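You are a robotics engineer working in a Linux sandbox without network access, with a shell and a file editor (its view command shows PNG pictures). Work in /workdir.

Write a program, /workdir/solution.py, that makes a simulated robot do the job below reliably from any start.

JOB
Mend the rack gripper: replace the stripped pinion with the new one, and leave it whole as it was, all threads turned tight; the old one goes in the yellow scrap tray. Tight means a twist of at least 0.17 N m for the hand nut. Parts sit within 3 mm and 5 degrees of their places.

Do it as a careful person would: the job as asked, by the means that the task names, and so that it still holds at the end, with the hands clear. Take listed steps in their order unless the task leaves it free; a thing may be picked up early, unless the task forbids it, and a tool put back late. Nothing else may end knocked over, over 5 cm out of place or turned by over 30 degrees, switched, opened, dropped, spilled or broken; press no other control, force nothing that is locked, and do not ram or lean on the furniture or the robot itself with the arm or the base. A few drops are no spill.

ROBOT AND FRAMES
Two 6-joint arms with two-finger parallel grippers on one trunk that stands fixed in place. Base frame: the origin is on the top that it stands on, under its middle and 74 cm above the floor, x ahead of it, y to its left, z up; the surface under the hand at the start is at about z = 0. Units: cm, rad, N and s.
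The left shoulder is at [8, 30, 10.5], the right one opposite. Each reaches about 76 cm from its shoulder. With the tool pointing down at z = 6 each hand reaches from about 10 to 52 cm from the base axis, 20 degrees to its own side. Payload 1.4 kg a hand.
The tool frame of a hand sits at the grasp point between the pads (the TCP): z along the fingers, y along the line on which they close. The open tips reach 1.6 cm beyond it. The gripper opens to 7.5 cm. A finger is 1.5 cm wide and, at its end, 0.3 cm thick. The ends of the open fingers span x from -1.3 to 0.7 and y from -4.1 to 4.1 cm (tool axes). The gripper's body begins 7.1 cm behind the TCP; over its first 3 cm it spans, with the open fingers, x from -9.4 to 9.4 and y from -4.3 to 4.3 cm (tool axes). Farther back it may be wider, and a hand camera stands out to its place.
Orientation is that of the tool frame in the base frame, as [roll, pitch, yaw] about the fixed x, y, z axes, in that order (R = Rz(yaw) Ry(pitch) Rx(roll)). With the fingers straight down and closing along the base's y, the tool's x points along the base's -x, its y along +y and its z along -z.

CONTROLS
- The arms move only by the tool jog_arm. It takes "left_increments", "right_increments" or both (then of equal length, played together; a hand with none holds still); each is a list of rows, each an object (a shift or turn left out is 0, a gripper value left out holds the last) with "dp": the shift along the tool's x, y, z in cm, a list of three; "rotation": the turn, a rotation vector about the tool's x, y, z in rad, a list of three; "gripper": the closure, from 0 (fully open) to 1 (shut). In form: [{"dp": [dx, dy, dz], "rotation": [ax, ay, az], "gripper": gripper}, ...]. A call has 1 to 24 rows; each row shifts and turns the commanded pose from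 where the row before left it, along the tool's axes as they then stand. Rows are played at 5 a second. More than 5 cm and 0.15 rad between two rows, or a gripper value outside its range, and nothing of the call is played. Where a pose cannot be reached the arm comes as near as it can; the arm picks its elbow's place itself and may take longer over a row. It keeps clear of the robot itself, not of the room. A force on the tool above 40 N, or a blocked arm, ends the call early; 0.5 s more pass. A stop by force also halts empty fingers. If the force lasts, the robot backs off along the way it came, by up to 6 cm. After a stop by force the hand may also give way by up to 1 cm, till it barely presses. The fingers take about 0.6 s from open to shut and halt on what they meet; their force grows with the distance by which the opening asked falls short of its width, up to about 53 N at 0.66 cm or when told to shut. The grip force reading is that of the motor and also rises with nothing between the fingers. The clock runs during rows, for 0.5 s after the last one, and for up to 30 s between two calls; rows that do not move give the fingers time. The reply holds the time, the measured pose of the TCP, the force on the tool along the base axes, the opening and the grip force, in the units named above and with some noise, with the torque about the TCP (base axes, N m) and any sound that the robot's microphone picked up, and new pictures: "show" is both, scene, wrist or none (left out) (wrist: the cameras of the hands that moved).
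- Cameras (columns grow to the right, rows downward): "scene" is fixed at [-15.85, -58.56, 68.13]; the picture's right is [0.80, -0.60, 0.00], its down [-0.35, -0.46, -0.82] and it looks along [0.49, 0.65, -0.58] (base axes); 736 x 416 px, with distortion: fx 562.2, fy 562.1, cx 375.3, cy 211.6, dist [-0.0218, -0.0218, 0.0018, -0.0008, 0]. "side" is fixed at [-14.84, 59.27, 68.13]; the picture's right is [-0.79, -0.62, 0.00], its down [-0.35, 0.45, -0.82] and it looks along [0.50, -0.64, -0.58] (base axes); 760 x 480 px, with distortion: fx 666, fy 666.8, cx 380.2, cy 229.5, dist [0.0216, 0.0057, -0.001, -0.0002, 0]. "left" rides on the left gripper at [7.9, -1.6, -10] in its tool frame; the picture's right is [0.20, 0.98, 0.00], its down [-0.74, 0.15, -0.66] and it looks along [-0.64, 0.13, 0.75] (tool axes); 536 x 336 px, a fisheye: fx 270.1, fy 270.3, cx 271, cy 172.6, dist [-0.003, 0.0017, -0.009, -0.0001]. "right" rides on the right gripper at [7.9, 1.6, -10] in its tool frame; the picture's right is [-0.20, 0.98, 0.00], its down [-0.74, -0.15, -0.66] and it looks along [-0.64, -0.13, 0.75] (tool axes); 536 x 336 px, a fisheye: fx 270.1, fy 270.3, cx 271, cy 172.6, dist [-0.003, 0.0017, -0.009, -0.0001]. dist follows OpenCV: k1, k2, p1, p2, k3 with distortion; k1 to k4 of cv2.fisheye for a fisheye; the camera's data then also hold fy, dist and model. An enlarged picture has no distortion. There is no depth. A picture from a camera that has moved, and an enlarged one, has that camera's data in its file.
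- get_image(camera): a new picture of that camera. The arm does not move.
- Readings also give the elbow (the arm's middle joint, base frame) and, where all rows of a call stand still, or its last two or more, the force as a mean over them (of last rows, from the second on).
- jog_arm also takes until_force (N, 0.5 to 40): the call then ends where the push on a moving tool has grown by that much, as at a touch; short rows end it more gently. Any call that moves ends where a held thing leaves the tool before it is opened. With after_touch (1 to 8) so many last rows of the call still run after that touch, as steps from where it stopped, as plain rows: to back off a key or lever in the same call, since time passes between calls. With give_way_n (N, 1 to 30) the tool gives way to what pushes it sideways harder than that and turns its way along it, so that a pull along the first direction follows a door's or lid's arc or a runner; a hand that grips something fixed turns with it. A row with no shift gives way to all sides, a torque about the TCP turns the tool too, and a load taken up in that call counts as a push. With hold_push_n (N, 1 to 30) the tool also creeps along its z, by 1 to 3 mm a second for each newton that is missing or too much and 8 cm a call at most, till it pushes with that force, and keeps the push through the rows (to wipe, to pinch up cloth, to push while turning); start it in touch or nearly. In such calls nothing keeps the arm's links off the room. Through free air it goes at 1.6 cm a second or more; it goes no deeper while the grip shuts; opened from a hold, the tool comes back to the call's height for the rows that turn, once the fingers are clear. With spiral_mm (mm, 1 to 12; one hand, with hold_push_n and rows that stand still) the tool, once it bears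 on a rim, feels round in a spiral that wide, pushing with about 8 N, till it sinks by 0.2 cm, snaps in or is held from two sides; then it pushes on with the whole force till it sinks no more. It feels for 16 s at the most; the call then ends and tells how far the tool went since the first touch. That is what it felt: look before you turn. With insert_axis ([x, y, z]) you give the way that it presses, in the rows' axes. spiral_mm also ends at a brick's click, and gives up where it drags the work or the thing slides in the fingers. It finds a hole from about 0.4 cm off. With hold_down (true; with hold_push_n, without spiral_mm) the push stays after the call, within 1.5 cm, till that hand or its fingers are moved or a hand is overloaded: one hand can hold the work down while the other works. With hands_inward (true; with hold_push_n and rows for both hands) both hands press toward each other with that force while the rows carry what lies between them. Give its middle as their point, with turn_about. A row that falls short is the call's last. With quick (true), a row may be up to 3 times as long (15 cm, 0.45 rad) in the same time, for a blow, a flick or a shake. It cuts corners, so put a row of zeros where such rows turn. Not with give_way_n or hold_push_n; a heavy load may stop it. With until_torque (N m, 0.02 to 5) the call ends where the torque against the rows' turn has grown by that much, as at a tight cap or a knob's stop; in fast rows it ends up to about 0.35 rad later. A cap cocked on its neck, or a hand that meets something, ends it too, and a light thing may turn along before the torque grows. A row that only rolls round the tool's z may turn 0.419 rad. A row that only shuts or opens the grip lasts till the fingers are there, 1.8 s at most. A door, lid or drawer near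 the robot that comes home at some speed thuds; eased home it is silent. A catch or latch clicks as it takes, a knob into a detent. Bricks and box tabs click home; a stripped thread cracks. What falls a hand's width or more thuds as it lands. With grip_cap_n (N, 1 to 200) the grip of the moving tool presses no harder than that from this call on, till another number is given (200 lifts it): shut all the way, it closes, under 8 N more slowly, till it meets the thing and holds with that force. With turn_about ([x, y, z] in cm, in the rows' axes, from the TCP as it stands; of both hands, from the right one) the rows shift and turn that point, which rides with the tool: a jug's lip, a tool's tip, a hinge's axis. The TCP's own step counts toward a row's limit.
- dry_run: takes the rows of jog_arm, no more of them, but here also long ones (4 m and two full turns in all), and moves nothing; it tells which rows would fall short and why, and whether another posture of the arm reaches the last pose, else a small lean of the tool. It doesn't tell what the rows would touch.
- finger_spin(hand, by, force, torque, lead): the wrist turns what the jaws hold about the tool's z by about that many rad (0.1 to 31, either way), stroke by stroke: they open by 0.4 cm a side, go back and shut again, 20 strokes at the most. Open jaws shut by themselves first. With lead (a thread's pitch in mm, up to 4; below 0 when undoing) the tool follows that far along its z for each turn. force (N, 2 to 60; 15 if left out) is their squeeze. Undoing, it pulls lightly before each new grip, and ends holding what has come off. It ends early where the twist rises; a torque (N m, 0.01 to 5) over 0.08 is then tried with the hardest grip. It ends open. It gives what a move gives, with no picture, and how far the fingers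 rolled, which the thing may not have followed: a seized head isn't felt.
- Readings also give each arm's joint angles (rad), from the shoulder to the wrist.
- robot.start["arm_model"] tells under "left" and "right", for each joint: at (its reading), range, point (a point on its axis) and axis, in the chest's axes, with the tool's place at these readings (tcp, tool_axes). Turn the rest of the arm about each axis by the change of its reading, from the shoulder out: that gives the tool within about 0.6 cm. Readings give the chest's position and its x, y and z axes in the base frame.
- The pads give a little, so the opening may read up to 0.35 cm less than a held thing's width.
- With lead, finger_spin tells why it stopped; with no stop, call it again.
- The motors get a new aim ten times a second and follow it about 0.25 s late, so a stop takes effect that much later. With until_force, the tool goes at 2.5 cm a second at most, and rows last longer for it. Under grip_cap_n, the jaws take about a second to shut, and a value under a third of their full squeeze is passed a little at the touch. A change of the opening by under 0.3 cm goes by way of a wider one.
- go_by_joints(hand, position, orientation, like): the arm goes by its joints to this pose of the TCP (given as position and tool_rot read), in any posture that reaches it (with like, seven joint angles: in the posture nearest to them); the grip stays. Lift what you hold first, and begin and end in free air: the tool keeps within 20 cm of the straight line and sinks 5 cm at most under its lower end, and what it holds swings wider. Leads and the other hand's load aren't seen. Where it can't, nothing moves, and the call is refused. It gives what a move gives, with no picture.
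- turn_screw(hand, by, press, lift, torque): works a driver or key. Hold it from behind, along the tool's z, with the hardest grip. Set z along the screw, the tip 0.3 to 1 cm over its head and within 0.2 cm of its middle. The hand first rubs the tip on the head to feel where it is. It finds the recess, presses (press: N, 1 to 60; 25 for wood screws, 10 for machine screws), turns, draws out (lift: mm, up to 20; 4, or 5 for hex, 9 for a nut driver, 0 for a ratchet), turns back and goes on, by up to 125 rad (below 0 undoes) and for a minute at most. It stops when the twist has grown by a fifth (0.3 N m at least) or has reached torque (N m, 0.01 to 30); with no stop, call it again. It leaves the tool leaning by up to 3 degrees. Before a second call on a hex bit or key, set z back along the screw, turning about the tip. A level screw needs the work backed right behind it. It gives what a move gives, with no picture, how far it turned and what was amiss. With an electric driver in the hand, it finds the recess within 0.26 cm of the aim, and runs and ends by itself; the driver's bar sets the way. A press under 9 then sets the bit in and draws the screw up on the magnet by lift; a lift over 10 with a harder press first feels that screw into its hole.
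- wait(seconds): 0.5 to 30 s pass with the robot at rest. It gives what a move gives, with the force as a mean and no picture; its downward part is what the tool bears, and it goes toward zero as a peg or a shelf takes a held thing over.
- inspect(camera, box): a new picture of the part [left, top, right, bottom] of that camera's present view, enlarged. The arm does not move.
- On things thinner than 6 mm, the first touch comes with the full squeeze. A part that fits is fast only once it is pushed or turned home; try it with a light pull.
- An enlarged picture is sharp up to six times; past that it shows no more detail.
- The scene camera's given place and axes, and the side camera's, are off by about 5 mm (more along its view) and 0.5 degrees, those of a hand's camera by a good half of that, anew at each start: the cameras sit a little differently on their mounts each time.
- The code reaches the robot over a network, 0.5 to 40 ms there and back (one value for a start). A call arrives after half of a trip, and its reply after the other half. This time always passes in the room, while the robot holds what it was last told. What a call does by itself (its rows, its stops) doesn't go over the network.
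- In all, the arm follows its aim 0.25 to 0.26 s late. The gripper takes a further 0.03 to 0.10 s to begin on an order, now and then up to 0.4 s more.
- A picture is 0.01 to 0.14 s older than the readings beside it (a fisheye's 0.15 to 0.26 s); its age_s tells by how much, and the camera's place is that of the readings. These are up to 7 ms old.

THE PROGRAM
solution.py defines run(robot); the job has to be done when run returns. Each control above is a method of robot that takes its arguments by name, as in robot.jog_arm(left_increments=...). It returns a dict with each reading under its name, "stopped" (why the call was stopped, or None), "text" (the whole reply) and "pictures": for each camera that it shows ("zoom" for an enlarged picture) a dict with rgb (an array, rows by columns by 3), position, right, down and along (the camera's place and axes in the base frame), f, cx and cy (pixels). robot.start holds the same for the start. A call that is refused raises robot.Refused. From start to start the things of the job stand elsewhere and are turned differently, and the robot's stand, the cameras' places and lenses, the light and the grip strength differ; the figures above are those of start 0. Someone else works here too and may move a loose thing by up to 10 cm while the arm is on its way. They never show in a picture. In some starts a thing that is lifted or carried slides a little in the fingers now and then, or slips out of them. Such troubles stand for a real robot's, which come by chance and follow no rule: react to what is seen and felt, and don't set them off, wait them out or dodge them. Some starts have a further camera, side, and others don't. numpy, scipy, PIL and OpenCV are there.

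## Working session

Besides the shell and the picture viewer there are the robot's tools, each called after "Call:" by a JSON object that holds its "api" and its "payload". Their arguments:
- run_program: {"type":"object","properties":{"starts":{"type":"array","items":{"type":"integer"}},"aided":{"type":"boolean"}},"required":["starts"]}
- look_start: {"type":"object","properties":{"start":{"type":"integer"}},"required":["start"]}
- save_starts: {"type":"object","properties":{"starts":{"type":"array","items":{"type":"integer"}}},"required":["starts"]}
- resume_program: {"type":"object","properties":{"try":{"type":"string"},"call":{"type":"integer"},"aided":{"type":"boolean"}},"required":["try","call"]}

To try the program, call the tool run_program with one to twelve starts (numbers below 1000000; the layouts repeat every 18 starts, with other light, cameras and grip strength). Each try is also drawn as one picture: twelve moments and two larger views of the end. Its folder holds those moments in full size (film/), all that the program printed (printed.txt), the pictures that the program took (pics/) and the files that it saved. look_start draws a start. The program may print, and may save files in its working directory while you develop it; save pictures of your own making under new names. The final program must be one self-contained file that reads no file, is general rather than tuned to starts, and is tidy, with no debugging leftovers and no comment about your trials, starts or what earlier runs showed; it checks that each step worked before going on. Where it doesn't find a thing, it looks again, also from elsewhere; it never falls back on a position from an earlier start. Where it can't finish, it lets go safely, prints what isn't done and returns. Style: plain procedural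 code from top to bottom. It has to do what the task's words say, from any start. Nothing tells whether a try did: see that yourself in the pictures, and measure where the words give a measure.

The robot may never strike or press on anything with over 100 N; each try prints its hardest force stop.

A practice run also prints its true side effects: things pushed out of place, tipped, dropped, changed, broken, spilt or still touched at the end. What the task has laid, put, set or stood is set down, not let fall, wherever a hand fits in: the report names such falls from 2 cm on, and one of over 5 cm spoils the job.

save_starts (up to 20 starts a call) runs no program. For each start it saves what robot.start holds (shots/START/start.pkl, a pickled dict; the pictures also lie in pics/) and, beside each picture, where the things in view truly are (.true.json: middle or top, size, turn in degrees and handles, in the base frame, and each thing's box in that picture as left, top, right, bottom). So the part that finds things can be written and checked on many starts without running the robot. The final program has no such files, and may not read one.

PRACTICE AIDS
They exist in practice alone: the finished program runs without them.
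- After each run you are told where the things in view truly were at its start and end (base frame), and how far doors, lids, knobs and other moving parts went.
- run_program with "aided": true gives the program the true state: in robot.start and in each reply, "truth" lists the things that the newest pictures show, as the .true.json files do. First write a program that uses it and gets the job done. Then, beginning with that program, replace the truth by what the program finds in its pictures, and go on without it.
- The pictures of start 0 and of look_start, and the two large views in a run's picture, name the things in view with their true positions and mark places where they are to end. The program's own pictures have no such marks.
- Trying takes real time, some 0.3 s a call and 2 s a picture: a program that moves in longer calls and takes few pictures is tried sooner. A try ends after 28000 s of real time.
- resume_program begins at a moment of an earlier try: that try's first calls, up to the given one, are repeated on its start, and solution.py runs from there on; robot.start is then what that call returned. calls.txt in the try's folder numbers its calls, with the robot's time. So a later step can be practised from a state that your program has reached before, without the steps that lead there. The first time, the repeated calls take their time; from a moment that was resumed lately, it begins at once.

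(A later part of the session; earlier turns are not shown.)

```bash
cd /workdir; cat dev/p3_vision.py dev/p4_arms.py
```

```text
# ---------------------------------------------------------------- fitting shapes to pictures

def camera_pose(picture):
    return frame(picture["position"], nearest_rotation(np.c_[picture["right"], picture["down"], picture["along"]]))


def project(picture, points):
    points = carry(inverse(picture["pose"]), points)
    xy = points[:, :2] / np.maximum(points[:, 2:], 1e-3)
    if picture.get("model") == "fisheye":
        r = np.maximum(length(xy), 1e-9)
        angle = np.arctan(r)
        xy = xy * (angle * np.polyval([*picture["dist"][::-1], 1], np.minimum(angle, 1.2) ** 2) / r)[:, None]
    elif "dist" in picture:
        r2 = np.minimum((xy ** 2).sum(1), 1.5)
        xy = xy * np.polyval([*picture["dist"][1::-1], 1], r2)[:, None]
    return xy * [picture["f"], picture.get("fy", picture["f"])] + [picture["cx"], picture["cy"]]


def within(picture, pixels, margin=4):
    size = np.array(picture["rgb"].shape[1::-1])
    return ((pixels >= margin) & (pixels <= size - 1 - margin)).all(-1)


def edge_field(tones):
    """At each pixel, twice the direction across the edge there, as a vector whose length tells how clear it is."""
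    smooth = cv2.GaussianBlur(tones, (0, 0), 1.5)
    slope = cv2.Sobel(smooth, -1, 1, 0) / 8 + 1j * cv2.Sobel(smooth, -1, 0, 1) / 8
    field = (slope ** 2).sum(2) / ((np.abs(slope) ** 2).sum(2) + 3)
    return cv2.GaussianBlur(np.dstack([field.real, field.imag]).astype(np.float32), (0, 0), 1.5)


def prepared(picture, point, scale):
    """An enlarged picture made ready for fitting, with no more than so many pixels to a cm at this point."""
    share = min(1, scale * length(point - picture["pose"][:3, 3]) / picture["f"])
    rgb = cv2.resize(picture["rgb"].astype(np.float32), None, fx=share, fy=share, interpolation=cv2.INTER_AREA)
    tones = np.sqrt(255 * rgb)
    return dict(picture, rgb=rgb, tones=tones, field=edge_field(tones), f=share * picture["f"],
                **{key: share * (picture[key] + 0.5) - 0.5 for key in ("cx", "cy")})


def edge_pixels(picture, T, edges):
    points = carry(T, edges[:, :3])
    pixels = project(picture, points)
    along = project(picture, points + 0.01 * edges[:, 3:] @ T[:3, :3].T) - pixels
    return pixels, np.c_[along[:, 1], -along[:, 0]] / np.maximum(length(along), 1e-9)[:, None]


def visible_edges(picture, T, shape):
    """The edge samples that are in the picture and not behind the shape itself or one of the picture's screens."""
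    edges, solids = shape
    points = carry(T, edges[:, :3])
    seen = ~hidden(points, picture["pose"][:3, 3], [carry(T, solid) for solid in solids] + picture["screens"])
    return edges[seen & within(picture, project(picture, points))]


def nearest_edges(picture, pixels, normals, reach):
    """How far along its normal each pixel is from a colour edge, and how strong that edge is."""
    steps = np.arange(-reach - 2, reach + 2.01, 0.5)
    profile = 0
    for aside in (-1.2, 0, 1.2):
        spots = (pixels + aside * normals[:, ::-1] * [-1, 1])[:, None] + steps[:, None] * normals[:, None]
        profile = profile + cv2.remap(picture["tones"], spots.astype(np.float32), None, cv2.INTER_LINEAR,
                                      borderMode=cv2.BORDER_REPLICATE) / 3
    slope = 2 * length(gaussian_filter1d(profile, 1.5, axis=1, order=1))
    peak = np.zeros(slope.shape, bool)
    peak[:, 4:-4] = (slope[:, 4:-4] >= slope[:, 3:-5]) & (slope[:, 4:-4] > slope[:, 5:-3])
    merit = peak * np.sqrt(slope) * np.exp(-(steps / reach) ** 2)
    best = np.clip(merit.argmax(1), 1, len(steps) - 2)
    before, top, after = (slope[np.arange(len(best)), best + k] for k in (-1, 0, 1))
    offset = steps[best] + np.clip(0.25 * (before - after) / np.minimum(before - 2 * top + after, -1e-9), -0.5, 0.5)
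    return offset, top * peak.any(1)


def best_guesses(picture, guesses, shape, span):
    """The guessed poses, each moved level by up to span cm to where it best lies on the picture's edges; best first."""
    eye, middle = picture["pose"], shape[0][:, :3].mean(0)
    scale = picture["f"] / max(carry(inverse(eye) @ guesses[0], middle)[2], 5)
    reach = int(min(span * scale, 200))
    field = np.pad(picture["field"], ((reach, reach), (reach, reach), (0, 0)))
    found = []
    for T in guesses:
        pixels, normals = edge_pixels(picture, T, visible_edges(picture, T, shape))
        score = np.zeros((2 * reach + 1, 2 * reach + 1), np.float32)
        for (u, v), normal in zip(np.round(pixels).astype(int), (normals @ [1, 1j]) ** 2):
            score += field[v:v + 2 * reach + 1, u:u + 2 * reach + 1] @ np.float32([normal.real, normal.imag])
        v, u = np.unravel_index(score.argmax(), score.shape)
        ray = carry(T, middle) - eye[:3, 3]
        moved = ray + eye[:3, :2] @ [u - reach, v - reach] / scale
        found.append((score.max() / (len(pixels) + 30), frame(moved * ray[2] / moved[2] - ray) @ T))
    return [T for _, T in sorted(found, key=lambda pair: -pair[0])]


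def fit_shape(picture, T, shape, freedom, reaches=(14, 11, 8, 6, 4, 3, 2.5)):
    """Pull a shape's pose onto the picture's edges; freedom tells how far it may be off along and about its axes.

    Returns the pose and its quality: the share of its visible edges that the picture bears out, in the direction
    in which that share is least.
    """
    guess, firmness = T, 0.5 / np.square(freedom)
    for reach in reaches:
        edges = visible_edges(picture, T, shape)
        if len(edges) < 20:
            return T, 0.0
        pixels, normals = edge_pixels(picture, T, edges)
        offset, strength = nearest_edges(picture, pixels, normals, reach)
        found = pixels + offset[:, None] * normals

        def misses(pose):
            return ((project(picture, carry(pose, edges[:, :3])) - found) * normals).sum(1)

        for _ in range(3):
            miss = misses(T)
            J = np.array([misses(T @ displaced(np.eye(4), step)) - miss for step in 1e-4 * np.eye(6)]).T / 1e-4
            weight = np.clip((strength - 1) / 6, 0, 1) / (1 + (4 * miss / reach) ** 2)
            strayed = difference(inverse(guess) @ T, np.eye(4))
            step = np.linalg.solve(J.T @ (J * weight[:, None]) + np.diag(firmness),
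                                   -J.T @ (weight * miss) - firmness * strayed)
            T = T @ displaced(np.eye(4), step)
    field = cv2.remap(picture["field"], found[None].astype(np.float32), None, cv2.INTER_LINEAR)[0] @ [1, -1j]
    borne = (np.abs(misses(T)) < 1) & (strength > 1.8) & ((field * (normals @ [1, 1j]) ** 2).real > 0.1)
    weights = np.square(normals @ circle(0, 0, 0, 1, 12)[:6, :2].T)
    return T, (borne @ weights / np.maximum(weights.sum(0), len(shape[0]) / 10)).min()


def find_shape(picture, guesses, shape, span, freedom, tries=2):
    """The best fit that starts from one of the guessed poses; a weak one is tried again from all around."""
    starts, best = best_guesses(picture, guesses, shape, span)[:tries], (guesses[0], 0.0)
    for _ in range(3):
        fit = max((fit_shape(picture, T, shape, freedom) for T in starts), key=lambda fit: fit[1])
        if fit[1] <= best[1]:
            break
        best, ray = fit, carry(fit[0], shape[0][:, :3].mean(0)) - picture["pose"][:3, 3]
        if fit[1] > 0.72:
            break
        starts = [frame(stretch * ray) @ fit[0] for stretch in (-0.04, 0, 0.04)]
        if fit[1] < 0.6:
            starts += [fit[0] @ frame(shift) for shift in 0.035 * length(ray) * circle(0, 0, 0, 1, 4)[:, :3]]
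    return best


# ---------------------------------------------------------------- colours, seen from above

def table_colour(picture):
    rgb = picture["rgb"] + 4.0
    return np.median(rgb[(rgb[..., 1] > 1.1 * rgb[..., 0]) & (rgb[..., 1] > 0.95 * rgb[..., 2]) & (rgb[..., 1] > 45)], 0)


def colour_mask(picture, colour):
    """Colours are judged against the table's green, which takes out the camera's cast."""
    logs = np.log((cv2.GaussianBlur(picture["rgb"].astype(np.float32), (0, 0), 0.8) + 4) / picture["green"])
    red, light, blue = logs[..., 0] - logs[..., 1], logs[..., 1], logs[..., 2] - logs[..., 1]
    pale, warm = red + blue, red - blue
    return {"table": (pale < 0.11) & (pale > -0.3) & (np.abs(warm) < 0.3) & (light > -1.1),
            "white": (pale > 0.14) & (pale < 0.55) & (np.abs(warm) < 0.35) & (light > -0.2),
            "tinted": (pale > 0.06) & (pale < 0.22) & (warm < -0.02) & (light > -0.55) & (light < 0.3),
            "blue": (blue > 0.45) & (warm < -0.6),
            "brown": (red > 0.2) & (red < 0.75) & (warm > 0.33) & (blue > -0.65) & (light < -0.1),
            "yellow": (blue < -0.65) & (red < 0.8),
            "red": red > 0.8}[colour]


def plan_view(picture, colour, height):
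    """For each cell of the grid, whether the picture shows this colour at that height over it."""
    pixels = project(picture, np.c_[GRID.reshape(-1, 2), np.full(GRID[..., 0].size, height)]).reshape(GRID.shape)
    mask = colour_mask(picture, colour).astype(np.float32)
    return cv2.remap(mask, pixels.astype(np.float32), None, cv2.INTER_LINEAR)


def footprint(cells, T, half):
    """Which of the cells lie in a rectangle about the pose T."""
    return (np.abs((cells - T[:2, 3]) @ upright([0, 0, 0], heading(T))[:2, :2]) <= half).all(-1)


def colour_pattern(colour):
    """What a thing looks like from above, as patches.

    Each has a colour, a height, a middle, an outer and an inner half size, and the colour's share in it when the
    thing is not there and when it is.
    """
    if colour == "red":
        return ([("red", 8.3, (0, y), (0.8, 0.6), 0, -0.1, 1) for y in (-5.8, 5.8)]
                + [("table", 4.5, (0, 0), (4.2, 7.4), 0, 0.5, 0), ("table", 2, (0, 0), (10, 13), (7, 10), -0.2, 1)])
    height, half = (0.5, (4.4, 2.8)) if colour == "tinted" else (1, (0.9, 0.9))
    gap = 1.3 if half[0] < 1 else 0.6
    ring = ((0, 0), np.add(half, gap + 1.2), np.add(half, gap))
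    return [(colour, height, (0, 0), half, 0, 0, 1), ("table", height, (0, 0), half, 0, 0.5 + (colour == "tinted"), 0),
            (colour, height, *ring, 0.3 + 0.4 * (gap < 1), 0), ("table", height, *ring, -0.3, 1)]


def spot(picture, colour, alone=True):
    """Places where a thing of this colour may stand, alone or among others, as pairs of a score (up to 1) and a pose."""
    patches = [(plan_view(picture, shade, height), *rest) for shade, height, *rest in colour_pattern(colour)
               if alone or shade == colour]
    yaws = np.arange(-9, 9) * np.pi / 18 if colour in ("red", "tinted") else [0]
    scores = np.ones((len(yaws), *GRID.shape[:2]), np.float32)
    for score, yaw in zip(scores, yaws):
        for seen, middle, outer, inner, absent, present in patches:
            reach = np.ceil((length(middle) + length(outer)) / CELL)
            cells = CELL * np.mgrid[-reach:reach + 1, -reach:reach + 1].transpose(1, 2, 0)
            T = upright([0, 0, 0], yaw) @ frame([*middle, 0])
            kernel = footprint(cells, T, outer) & ~footprint(cells, T, np.subtract(inner, 1e-6))
            share = cv2.filter2D(seen, -1, (kernel / kernel.sum()).astype(np.float32))
            score *= np.maximum((share - absent) / (present - absent), 0)
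    best, places = scores.max(0), []
    for _ in range(4):
        cell = np.unravel_index(best.argmax(), best.shape)
        places.append((float(best[cell]), upright([*GRID[cell], 0], yaws[scores[:, cell[0], cell[1]].argmax()])))
        best[length(GRID - GRID[cell]) < 1 + length(patches[0][2])] = -1
    return places


def spot_tray(picture):
    """The radius and the pose of the largest disc within the outline of the picture's largest yellow patch."""
    yellow = (plan_view(picture, "yellow", 1.6) > 0.5).astype(np.uint8)
    yellow = cv2.morphologyEx(yellow, cv2.MORPH_OPEN, np.ones((3, 3)))
    patches = cv2.findContours(widened(yellow, CELL), cv2.RETR_EXTERNAL, cv2.CHAIN_APPROX_NONE)[0]
    if patches:
        cv2.fillConvexPoly(yellow, cv2.convexHull(max(patches, key=cv2.contourArea)), 1)
    radii = CELL * (cv2.distanceTransform(yellow, cv2.DIST_L2, 5) - 1)
    return radii.max(), upright([*GRID[radii >= radii.max() - 0.3].mean(0), 0.4])


# ---------------------------------------------------------------- arms

def tool_reading(reply, hand):
    return frame(reply[hand + "_position"], Rotation.from_euler("xyz", reply[hand + "_tool_rot"]).as_matrix())


def new_arm(start, hand):
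    """An arm's model and state.

    "joints" and "aim" are in the motors' terms; the true joint angles differ from theirs by "offsets". "mount" is
    the camera's pose in the tool's frame, and "hold" that of the "held" part.
    """
    model = start["arm_model"][hand]
    chest = frame(start["chest position"], nearest_rotation(np.array(start["chest axes"]).T))
    axes = np.array(model["axis"])[JOINTS] @ chest[:3, :3].T
    arm = {"hand": hand, "rest": np.array(model["at"])[JOINTS], "range": np.array(model["range"])[JOINTS],
           "axes": axes / length(axes)[:, None], "pivots": carry(chest, np.array(model["point"])[JOINTS]),
           "tool": chest @ frame(model["tcp"], nearest_rotation(np.array(model["tool_axes"]).T)),
           "offsets": np.zeros(6), "mount": inverse(tool_reading(start, hand)) @ camera_pose(start["pictures"][hand]),
           "held": None, "hold": None, "mounted": False, "calibrated": False}
    note_reply(arm, start)
    start_afresh(arm)
    return arm


def start_afresh(arm):
    arm.update(aim=forward(arm, arm["joints"])[0], meant=arm["joints"], drag=np.zeros(6))


def note_reply(arm, reply):
    hand = arm["hand"]
    joints = np.array(reply[hand + "_joint angles"])[JOINTS]
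    finer = solve_joints(arm, tool_reading(reply, hand), joints)
    arm.update(joints=joints if finer is None else finer, opening=reply[hand + "_opening"])
    return reply


def forward(arm, joints):
    """The tool's pose at these joint angles, and its Jacobian."""
    T, axes, pivots = np.eye(4), [], []
    for axis, pivot, R in zip(arm["axes"], arm["pivots"], turn(arm["axes"] * (joints - arm["rest"])[:, None])):
        axes.append(T[:3, :3] @ axis)
        pivots.append(carry(T, pivot))
        T = T @ frame(pivot - R @ pivot, R)
    T = T @ arm["tool"]
    return T, np.c_[np.cross(axes, T[:3, 3] - pivots), axes].T


def polar(arm, position):
    """The distance and bearing of a place from the arm's base."""
    x, y = position[:2] - arm["pivots"][0, :2]
    return np.hypot(x, y), np.arctan2(y, x)


def solve_joints(arm, T, joints=None):
    """Joint angles, elbow up, that put the tool at T; None if it is out of reach."""
    if joints is None:
        bearing = polar(arm, carry(T @ inverse(arm["tool"]), arm["pivots"][5]))[1]
        joints = np.array([bearing * np.sign(arm["axes"][0, 2]), 0.3, 1.6, 1.2, np.pi / 2,
                           wrap(heading(T) - bearing) * np.sign(arm["axes"][5, 2])])
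    for _ in range(14):
        pose, J = forward(arm, joints)
        miss = difference(T, pose)
        if np.abs(miss).max() < 2e-4:
            return joints
        step = np.linalg.lstsq(J, miss, rcond=None)[0]
        joints = joints + step * min(1, 0.5 / np.abs(step).max())
    return None


def true_pose(arm):
    return forward(arm, arm["joints"] + arm["offsets"])[0]


def meant_pose(arm):
    return forward(arm, arm["meant"] + arm["offsets"])[0]


def joints_for(arm, T, margin=0.04):
    """The motors' angles that truly put the tool at T; None if they cannot."""
    joints = solve_joints(arm, T)
    if joints is None:
        return None
    joints = joints - arm["offsets"]
    return joints if np.all((joints > arm["range"][:, 0] + margin) & (joints < arm["range"][:, 1] - margin)) else None


def leaning_joints(arm, T):
    """The motors' angles for T, with the fingers leaning outward as far as the wrist needs it."""
    bearing, angle = polar(arm, T[:3, 3])[1], 0
    while angle < 1:
        joints = solve_joints(arm, displaced(T, angle * np.array([0, 0, 0, np.sin(bearing), -np.cos(bearing), 0])))
        excess = 0.15 if joints is None else joints[3] - arm["offsets"][3] - arm["range"][3, 1] + 0.02
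        if excess <= 0:
            return np.clip(joints - arm["offsets"], arm["range"][:, 0] + 0.015, arm["range"][:, 1] - 0.015)
        angle += 0.6 * excess + 0.004
    raise NoWay(f"the {arm['hand']} hand cannot reach {np.round(T[:3, 3], 1)}")


def play(robot, arm, way, opening=None, **options):
    """Lead the motors through a list of joint angles, one row for each, aiming ahead of each joint's friction.

    With an opening, the fingers go to it first. Notices when a held part has left the fingers.
    """
    rows = [] if opening is None else [{"gripper": 1 - opening / 7.5}]
    for joints in way:
        arm["drag"] = np.clip(arm["drag"] + (joints - arm["meant"]) / 0.003, -1, 1)
        arm["meant"] = joints
        aimed = np.clip(joints + arm["drag"] * FRICTION, arm["range"][:, 0] + 0.014, arm["range"][:, 1] - 0.014)
        before, arm["aim"] = arm["aim"], forward(arm, aimed)[0]
        step = inverse(before) @ arm["aim"]
        rows.append({"dp": step[:3, 3].tolist(), "rotation": turn_vector(step[:3, :3]).tolist()})
    for first in range(0, len(rows), 24):
        reply = note_reply(arm, robot.jog_arm(**{arm["hand"] + "_increments": rows[first:first + 24]},
                                              quick=True, **options))
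        if reply["stopped"]:
            start_afresh(arm)
        part = arm["held"]
        if part and arm["opening"] < part["squeezed"] + 0.25:
            part.update(pose=true_pose(arm) @ arm["hold"], lost=True)
            arm["held"] = None
            raise Trouble(f"the {part['name']} slipped out of the fingers")
        if reply["stopped"]:
            if "until_torque" in options:
                break
            raise Trouble(f"the {arm['hand']} arm was stopped: {reply['stopped']}")
    return reply


def correct_aim(arm, share):
    """In free air the motors' place tells where their aim lies; the next rows make up for its error."""
    told = forward(arm, arm["joints"] + arm["drag"] * FRICTION)[0]
    arm["aim"] = displaced(arm["aim"], share * difference(told, arm["aim"]))


def straight(arm, here, T, step):
    """Joint angles along the straight way between two true poses."""
    change = difference(T, here)
    count = int(max(length(change[:3]) / step, length(change[3:]) / 0.15)) + 1
    return [leaning_joints(arm, displaced(here, change * (k + 1) / count)) for k in range(count)]


def glide(robot, arm, T, step=0.4):
    way = straight(arm, meant_pose(arm), T, step)
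    return play(robot, arm, way + way[-1:])


def shift_up(robot, arm, height, step=0.4):
    return glide(robot, arm, raised(meant_pose(arm), height), step)


def set_opening(robot, arm, opening, **options):
    return play(robot, arm, [], opening, **options)


def held_up(arm):
    """How far the tool stays above the place that it is sent to."""
    return true_pose(arm)[2, 3] - meant_pose(arm)[2, 3]
```

```bash
cd /workdir; cat dev/p5_ways.py dev/p6_looking.py
```

```text
# ---------------------------------------------------------------- ways through the room

def part_points(part):
    return carry(part["pose"], part["outline"])


def at_housing(room, place, margin=0.0):
    return footprint(place[:2], room["housing"], (5.6 + margin, 8.6 + margin))


def cell_index(points):
    return np.clip(np.round((points[..., :2] - GRID[0, 0]) / CELL).astype(int), 0, np.array(GRID.shape[:2]) - 1)


def ground(room, without=()):
    """How high things stand over each cell.

    Where no bare table was seen, a slope is taken to rise from the edge. A large patch of that kind ahead of the robot
    is taken for a steep board that faces it.
    """
    H, known = room["housing"], room["bare"].copy()
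    heights = np.zeros(known.shape, np.float32)
    blocks = [((0, 0), (5.6, 8.6), 0.8), ((0, 0), (4.5, 7.7), DECK)]
    for side, shift in zip((1, -1), room["racks"]):
        blocks += [((side * STUD_X, 0), (0.4, 0.4), STUD_TOP), ((0, side * (FINGER_Y + shift)), (0.9, 0.75), RACK_TOP)]
    for middle, half, top in blocks:
        heights = np.maximum(heights, top * footprint(GRID, H @ frame([*middle, 0]), half))
    posts = [((0, 0), 5.3, 4.6), ((0, 0), 4.6, 6.5), ((0, 0), 3.3, 12)] + [((x, 0), 2.2, 40) for x in range(-13, 0, 2)]
    posts += [(arm["pivots"][0, :2], 5, 40) for arm in room["arms"].values()]
    for middle, radius, top in posts:
        heights = np.maximum(heights, top * (length(GRID - middle) < radius))
    if room["tray"] is not None:
        away = length(GRID - room["tray"][:2, 3])
        heights = np.maximum(heights, np.where(away < 3.8, 0.4, 3.0) * (away < 8))
    for part in room["parts"]:
        if not part["lost"] and all(arm["held"] is not part for arm in room["arms"].values()):
            points = part_points(part)
            under = np.zeros(known.shape, np.uint8)
            cv2.fillConvexPoly(under, cv2.convexHull(cell_index(points)[:, ::-1].astype(np.int32)), 1)
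            known |= widened(under, 1.2) > 0
            if all(part is not other for other in without):
                heights = np.maximum(heights, points[:, 2].max() * under)
    known |= widened(heights, 1.2) > 0
    inward = CELL * (cv2.distanceTransform((~known).astype(np.uint8), cv2.DIST_L2, 3) - 1)
    large = (widened(inward, 6) > 4) & ~known & (GRID[..., 0] > H[0, 3])
    board = np.minimum(2 * CELL * np.cumsum(large, 0), 27) * large
    return np.max([heights, 1.4 * inward, board], 0).astype(np.float32)


def widened(heights, margin):
    size = 2 * round(margin / CELL) + 1
    return cv2.dilate(heights, cv2.getStructuringElement(cv2.MORPH_ELLIPSE, (size, size)))


def depth_into(heights, T, points):
    """By how much a pose has to rise for the points, given in its axes, to lie above the heights, or each of several."""
    points = carry(T, points)
    return (heights[(..., *cell_index(points).T)] - np.maximum(points[:, 2], 0)).max(-1)


def best_pose(room, arm, choices, part, need):
    """Of these pairs of a cost and a tool pose, the pose within reach that leaves the hand most room and a clear view.

    The room has to be at least need; below 0 it tells how deep the hand may seem to reach into other things.
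    """
    heights = ground(room, [part])
    wider = {margin: widened(heights, margin) for margin in (0.4, 0.8, 1.6, 2.4)}
    points = np.r_[hand_points(part["gape"]), np.linspace([2.5, 0, -1.5], arm["mount"][:3, 3], 8)]
    rated, yaw = [], heading(meant_pose(arm))
    for cost, T in choices:
        margin = max([min(-depth_into(heights, T, points), 0)] + [m for m in wider if depth_into(wider[m], T, points) < 0.02])
        roll = abs(wrap(heading(T) - polar(arm, T[:3, 3])[1]))
        if margin >= need:
            rated.append((cost + 0.35 * roll + 0.5 * abs(wrap(heading(T) - yaw)) - max(margin, 0) - 4 * min(margin, 0), T))
    reachable = (T for _, T in sorted(rated, key=lambda pair: pair[0])
                 if joints_for(arm, T) is not None and joints_for(arm, raised(T, 3.2), 0.02) is not None)
    return next((T for T in islice(reachable, 8) if has_way(room, arm, raised(T, 2))), None)


def swing(arm, T, timing, bulge):
    """Poses from the present one to T that swing round the arm's base, by up to bulge farther out halfway.

    The hand turns in the first half of the way at timing 0, in the second at 1, and else all along.
    """
    ends = []
    for pose in (meant_pose(arm), T):
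        radius, bearing = polar(arm, pose[:3, 3])
        tilt = turn_vector(inverse(downward([0, 0, 0], heading(pose)))[:3, :3] @ pose[:3, :3])
        ends.append(np.array([radius, bearing, wrap(heading(pose) - bearing), pose[2, 3], *tilt]))
    change = np.abs(ends[1] - ends[0])
    span = np.hypot(change[0] + 2 * abs(bulge), change[1] * max(ends[0][0], ends[1][0]))
    count = int(max(span, (15 if timing in (0, 1) else 10) * length(change[[2, 4, 5]]))) + 2
    poses = []
    for share in np.linspace(0, 1, count):
        radius, bearing, _, height, *tilt = ends[0] + share * (ends[1] - ends[0])
        radius = np.clip(radius + bulge * np.sin(np.pi * share), min(radius, 19), max(radius, 40))
        roll = ends[0][2] + np.clip(2 * share - timing if timing in (0, 1) else share, 0, 1) * (ends[1][2] - ends[0][2])
        place = arm["pivots"][0, :2] + radius * np.array([np.cos(bearing), np.sin(bearing)])
        poses.append(downward([*place, height], bearing + roll) @ frame(rotation=turn(tilt)))
    return poses


def way_to(room, arm, T):
    """Joint angles that take the hand up, over or around whatever stands in its way, and down to T.

    At each point it keeps the widest margin that does not force it very high.
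    """
    here = meant_pose(arm)
    change = difference(T, here)
    if length(change[:2]) < 1.5 and length(change[3:]) < 0.3:
        return straight(arm, here, T, 1.5)
    heights = np.maximum(ground(room) + 1.5, 5)
    heights = np.array([widened(heights, margin) for margin in (4, 2.8, 1.6, 0.8)])
    points = hand_points(arm["opening"])
    if arm["held"]:
        points = np.r_[points, carry(arm["hold"], arm["held"]["outline"])]
    routes = []
    for timing, bulge in product((0.5, 0, 1), (0, -8, 8)):
        poses = swing(arm, T, timing, bulge)
        levels = np.array([pose[2, 3] + depth_into(heights, pose, points) for pose in poses])
        tight = (levels[:, :-1] > 16).sum(1)
        levels = levels[np.arange(len(poses)), tight]
        cost = levels.max() + 2 * tight.max() + 0.4 * tight.sum() + (timing != 0.5) + 3 * (bulge != 0)
        routes.append((cost + 1000 * (levels.max() > 24), poses, maximum_filter1d(levels, 7)))
    _, poses, levels = min(routes, key=lambda route: route[0])
    if levels.max() > 24:
        raise NoWay(f"the {arm['hand']} hand has no clear way to {np.round(T[:3, 3], 1)}")
    levels = np.maximum(levels, np.minimum(here[2, 3], T[2, 3]))
    levels = np.minimum(np.maximum.accumulate(np.maximum(levels, here[2, 3] - np.arange(len(levels)))),
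                        np.maximum.accumulate(np.maximum(levels[::-1], T[2, 3] - np.arange(len(levels))))[::-1])
    poses = [raised(pose, level - pose[2, 3]) for pose, level in zip(poses, levels)]
    way = straight(arm, here, poses[0], 2)
    way.append(way[-1])
    for before, after in zip(poses[::2], poses[2::2] + poses[-1:]):
        steps = int(max(length(difference(after, before)[:3]) / 3.5, length(difference(after, before)[3:]) / 0.3)) + 1
        way += [leaning_joints(arm, displaced(before, difference(after, before) * (k + 1) / steps)) for k in range(steps)]
    return way + way[-1:] + straight(arm, poses[-1], T, 2)


def has_way(room, arm, T):
    try:
        return bool(way_to(room, arm, T))
    except NoWay:
        return False


def travel(robot, room, arm, T):
    way = way_to(room, arm, T)
    play(robot, arm, way + way[-1:])
    correct_aim(arm, 0.7)


def arrive(robot, room, arm, T):
    """Go to the true pose T and come down onto it with every joint from the same side each time."""
    joints = leaning_joints(arm, T)
    fall = np.linalg.solve(forward(arm, joints)[1], [0, 0, 1, 0, 0, 0])
    sway = np.array([0.012, 0, 0, 0, -0.022, 0.022])
    landing = [joints + height * fall + share * sway
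               for height, share in ((0.7, 1), (0.7, 1), (0.55, 0.6), (0.35, 0.25), (0.15, 0), (0, 0), (0, 0), (0, 0))]
    play(robot, arm, way_to(room, arm, raised(T, 0.7))[:-1] + landing)
    correct_aim(arm, 0.8)


def open_clear(robot, room, arm, opening):
    """Set the empty fingers; among the housing's parts they are lifted before they spread."""
    place = meant_pose(arm)[:3, 3]
    if opening > arm["opening"] + 0.3 and at_housing(room, place) and place[2] < 12:
        shift_up(robot, arm, 12.2 - place[2], 1.5)
    if abs(opening - arm["opening"]) > 0.1:
        set_opening(robot, arm, opening)


def rest_pose(arm):
    return downward(arm["pivots"][0] * [1, 1.05, 0] + [19, 0, 15], 0)


def over_housing(room, arm, roll=0.0):
    place = room["housing"][:3, 3] + [0, 0, 13]
    return downward(place, polar(arm, place)[1] + roll)


def withdraw(robot, room, arm):
    if length(meant_pose(arm)[:3, 3] - rest_pose(arm)[:3, 3]) > 3:
        travel(robot, room, arm, rest_pose(arm))


def go_to_look(robot, room, arm, place, swerve=0.0):
    """Hold the hand high, so that its camera sees the place beyond the fingertips."""
    radius, bearing = polar(arm, place)
    stand = np.clip(radius - 4, 20, 32)
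    bearing = np.clip(bearing + swerve, -1.3, 1.3)
    position = np.array([*(arm["pivots"][0, :2] + stand * np.array([np.cos(bearing), np.sin(bearing)])), 15.5])
    back = position + [-8 * np.cos(bearing), -8 * np.sin(bearing), 10]
    yaw = bearing + np.clip(wrap(np.arctan2(*(place[:2] - back[:2])[::-1]) - bearing), -1.8, 1.8)
    tilt = np.clip(np.arctan2(length(place[:2] - back[:2]), 25) - 0.45, 0, 0.5)
    travel(robot, room, arm, downward(position, yaw) @ frame(rotation=turn([0, -tilt, 0])))


# ---------------------------------------------------------------- looking

def view(robot, room, camera, points=None):
    """A new picture; with points, one that is enlarged to take them in. Its screens are solids that hide things."""
    picture = dict(room["cameras"][camera], screens=[])
    arm = room["arms"].get(camera)
    if arm:
        tool = true_pose(arm)
        picture.update(pose=tool @ arm["mount"], screens=placed(tool, finger_shape(arm["opening"]))[1])
    if points is None:
        picture["rgb"] = robot.get_image(camera=camera)["pictures"][camera]["rgb"]
        if not arm or arm["calibrated"]:
            room["bare"] |= cv2.erode(plan_view(picture, "table", 0), np.ones((3, 3), np.uint8)) > 0.9
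        return picture
    size, pixels = np.array(picture["rgb"].shape[1::-1]), project(picture, points)
    low = np.clip(pixels.min(0), 0, size - 24)
    box = [int(v) for v in (*low, *np.clip(pixels.max(0), low + 24, size))]
    zoom = robot.inspect(camera=camera, box=box)["pictures"]["zoom"]
    zoom = {"pose": picture["pose"], "screens": picture["screens"], **{key: zoom[key] for key in ("rgb", "f", "cx", "cy")}}
    return prepared(zoom, points.mean(0), 75)


def around(points, margin):
    return (points[:, None] + block((-margin, margin), (-margin, margin), [0])).reshape(-1, 3)


def rack_pose(side, shift):
    return upright([0, side * shift, 0], (side < 0) * np.pi)


def housing_shape(room):
    racks = [placed(rack_pose(side, shift), rack_shape(teeth=False)) for side, shift in zip((1, -1), room["racks"])]
    edges, solids = joined([body_shape()] + racks)
    for part in room["parts"]:
        if part["seated"]:
            solids += placed(inverse(room["housing"]) @ part["pose"], part["shape"])[1]
    return edges, solids


def fit_housing(robot, room, camera, span):
    """An enlarged picture of the housing, where it seems to stand in it, and the fit's quality."""
    H = room["housing"]
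    picture = view(robot, room, camera, around(carry(H, block((-4.5, 4.5), (-7, 7), (4, 8))), 0.6 * span))
    guesses = [H]
    if span > 1:
        guesses = [H @ upright([0, 0, z], yaw) for z in span * np.linspace(-0.6, 0.6, 5) for yaw in (-0.09, 0, 0.09)]
    return picture, *find_shape(picture, guesses, housing_shape(room), span, [1.5, 1.5, 1.5, 0.06, 0.06, 0.1], 8)


def note_housing(room, pose):
    """The housing stands level on the table at this pose, with the parts that sit on it."""
    pose = upright([*pose[:2, 3], 0], heading(pose))
    for part in room["parts"]:
        if part["seated"]:
            part["pose"] = pose @ inverse(room["housing"]) @ part["pose"]
    room["housing"] = pose


def take_bearings(robot, room, arm, span=0.6):
    """Tell from a picture of the housing where the hand truly is, or that the housing has moved; returns the picture."""
    for span in (span, 3):
        picture, T, quality = fit_housing(robot, room, arm["hand"], span)
        if quality > GOOD_FIT:
            change = difference(T, room["housing"])
            if length(change[:2]) > 1.2 or abs(change[5]) > 0.06:
                note_housing(room, T)
            mend = room["housing"] @ inverse(T)
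            arm["offsets"] += np.linalg.solve(forward(arm, arm["joints"] + arm["offsets"])[1],
                                              difference(mend @ true_pose(arm), true_pose(arm)))
            return dict(picture, pose=mend @ picture["pose"], screens=[carry(mend, s) for s in picture["screens"]])
    room["housing lost"] = True
    raise Trouble(f"the {arm['hand']} hand's camera does not make out the housing")


def measure_racks(room, picture):
    """How far each rack's finger stands outward of the place in rack_shape."""
    edges, solids = housing_shape(room)
    picture = dict(picture, screens=picture["screens"] + [carry(room["housing"], s) for s in solids[:5] + solids[9:]])
    for k, side in enumerate((1, -1)):
        guesses = [room["housing"] @ rack_pose(side, shift) for shift in np.arange(-2, 0.9, 0.07)]
        T = best_guesses(picture, guesses, rack_shape(), 0)[0]
        T, quality = fit_shape(picture, T, rack_shape(), [0.02, 0.3, 0.01, 0.001, 0.001, 0.001], (4, 3, 2.5))
        if quality > 0.35:
            room["racks"][k] = side * (inverse(room["housing"]) @ T)[1, 3]


def calibrate_camera(robot, room, arm):
    """Find where the camera sits on the hand from the look of the open fingers."""
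    edges = finger_shape(7.5)[0]
    for yaw in (0, 0.9, -0.9, 1.6, -1.6):
        glide(robot, arm, downward(rest_pose(arm)[:3, 3], yaw), 2.5)
        tool = true_pose(arm)
        picture = dict(view(robot, room, arm["hand"], carry(tool, block([0.7], (-4.6, 4.6), (2.5, -2)))), screens=[])
        T, quality = find_shape(picture, [tool], (edges, []), 0.9, [0.4, 0.4, 0.4, 0.006, 0.006, 0.006])
        if quality > 0.75:
            arm.update(mount=inverse(T) @ picture["pose"], mounted=True)
            return
    raise Trouble(f"the {arm['hand']} hand's camera does not make out its fingers")


def calibrate_arm(robot, room, arm, first):
    """Fit the joints' offsets, and for the first arm the housing's place too, to several views of the housing."""
    H, views = room["housing"], []

    def misfit(x):
        seen = [difference(H @ upright([*x[:2], 0], x[2]) @ tool, forward(arm, joints + x[3:])[0]) for joints, tool in views]
        return np.r_[np.ravel(seen / np.repeat([0.08, 0.006], 3)), x[:3] / [0.8, 0.8, 0.08] * (1 if first else 1000),
                     x[3:] / 0.025]

    def add_view(span):
        _, T, quality = fit_housing(robot, room, arm["hand"], span)
        if quality > GOOD_FIT:
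            views.append((arm["joints"], inverse(T) @ true_pose(arm)))
            x = least_squares(misfit, np.zeros(9)).x
            note_housing(room, H @ upright([*x[:2], 0], x[2]))
            arm["offsets"] = x[3:]

    for swerve in (0, 0.25, -0.25):
        if not views:
            go_to_look(robot, room, arm, H[:3, 3], swerve)
            add_view(4)
    if not views:
        room["housing lost"] = True
        raise Trouble(f"the {arm['hand']} hand's camera does not make out the housing")
    for roll in (1.2, -1.2, 0) if first else ():
        arrive(robot, room, arm, over_housing(room, arm, roll))
        add_view(1.2)
    arm["calibrated"] = True


def fit_part(picture, guesses, part, span, tries=2):
    return find_shape(picture, guesses, part["shape"], span, [1, 1, 1, 0.05, 0.05, 0.2 if part["period"] else 0.001], tries)


def note_pose(room, part, T, quality=1.0):
    """Note where a part is seen, and whether that is its place in the housing; a nut may stand higher on its stud.

    Tells whether the sighting counts: a poor one does not, nor does one of a like part that is known to be there.
    """
    likes = [other for other in room["parts"]
             if other["name"] != part["name"] and other["period"] == part["period"] and not other["lost"]]
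    if quality < GOOD_FIT or any(length(T[:3, 3] - other["pose"][:3, 3]) < 1.8 for other in likes):
        return False
    if not askew(T):
        T = upright(T[:3, 3], heading(T))
    place = room["housing"] @ part["place"]
    miss = difference(T, place)
    rise = np.clip(miss[2], 0, THREAD_LENGTH if part["colour"] == "blue" else 0)
    seated = not askew(T) and length(miss[:2]) < 0.45 and abs(miss[2] - rise) < 0.5
    if part["colour"] == "tinted":
        seated = seated and abs(wrap(heading(T) - heading(place), np.pi)) < 0.1
    part.update(pose=raised(place, rise) if seated else T, seated=seated, lost=False)
    return True


def view_among(robot, room, camera, points):
    """An enlarged picture in which the housing counts as a screen."""
    picture = view(robot, room, camera, points)
    return dict(picture, screens=picture["screens"] + [carry(room["housing"], s) for s in housing_shape(room)[1][:9]])


def sight_part(robot, room, camera, part, span):
    """Look closely at a part that should lie near its noted pose; tells whether it does, and notes how."""
    pose = part["pose"]
    picture = view_among(robot, room, camera, around(part_points(part), span + 0.2))
    guesses = [pose @ upright([0, 0, 0], yaw) for yaw in (np.linspace(-0.19, 0.19, 7) if part["period"] else [0])]
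    if part["colour"] == "blue":
        guesses.append(pose @ frame([0, 0, part["height"]], turn([np.pi, 0, 0])))
    return note_pose(room, part, *fit_part(picture, guesses, part, span))


def resting_turns(part):
    """Rotations in which a fallen part may have come to rest."""
    if part["colour"] == "tinted":
        tilts, ways, yaws = (0.25, 0.5, 0.8, 1.1), 8, np.arange(18) * np.pi / 18
    else:
        tilts, ways, yaws = (0.4, np.pi / 2, 2.1), 16, np.unique(np.arange(3) * part["period"] / 3)
    tips = [(0, 0, 0)] + [(np.pi, 0, 0)] * (part["colour"] != "tinted")
    tips += [tilt * point for tilt in tilts for point in circle(0, 0, 0, 1, ways)[:, :3]]
    return [turn(tip) @ turn([0, 0, yaw]) for tip in tips for yaw in yaws]


def search_for(robot, room, camera, part, place, span):
    """Look for a part that may lie anyhow, on the table or the housing, within span of the line of sight to a place."""
    reach = span + part["radius"]
    picture = view_among(robot, room, camera, place + block((-reach, reach), (-reach, reach), (-1, 1)))
    eye, guesses = picture["pose"][:3, 3], []
    for R in resting_turns(part):
        points = part["outline"] @ R.T
        for level in (0, FLOOR, DECK, 6.2, STUD_TOP):
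            middle = eye + (place - eye) * (level + points[:, 2].mean() - points[:, 2].min() - eye[2]) / (place[2] - eye[2])
            if level == 0 or at_housing(room, middle, span):
                guesses.append(frame(middle - points.mean(0), R))
    coarse = dict(prepared(picture, place, 40 / part["radius"]), screens=[])
    outline = (part["shape"][0][::3], part["shape"][1])
    fits = [fit_shape(coarse, T, part["shape"], [1, 1, 1, 0.15, 0.15, 0.2 if part["period"] else 0.001], (6, 5, 4, 3, 2.5))
            for T in best_guesses(coarse, guesses, outline, span)[:40]]
    best = [T for T, _ in sorted(fits, key=lambda fit: -fit[1])[:8]]
    return note_pose(room, part, *fit_part(picture, best, part, 0.2, 8))


def check_hold(robot, room, arm):
    """Measure how the part lies in the fingers."""
    part, tool = arm["held"], true_pose(arm)
    picture = view(robot, room, arm["hand"], around(carry(tool @ arm["hold"], part["outline"]), 0.4))
    T, quality = fit_part(picture, [tool @ arm["hold"]], part, 0.6)
    if quality < 0.7:
        guesses = [tool @ frame([0, 0, 1], turn([0, tilt, 0])) @ frame([0, 0, slide - 1]) @ arm["hold"]
                   for tilt in np.linspace(-0.6, 0.6, 9) for slide in (0, 0.4)]
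        T, quality = fit_part(picture, guesses, part, 0.8, 6)
    if quality > GOOD_FIT:
        arm["hold"] = inverse(tool) @ T
    return quality > GOOD_FIT
```

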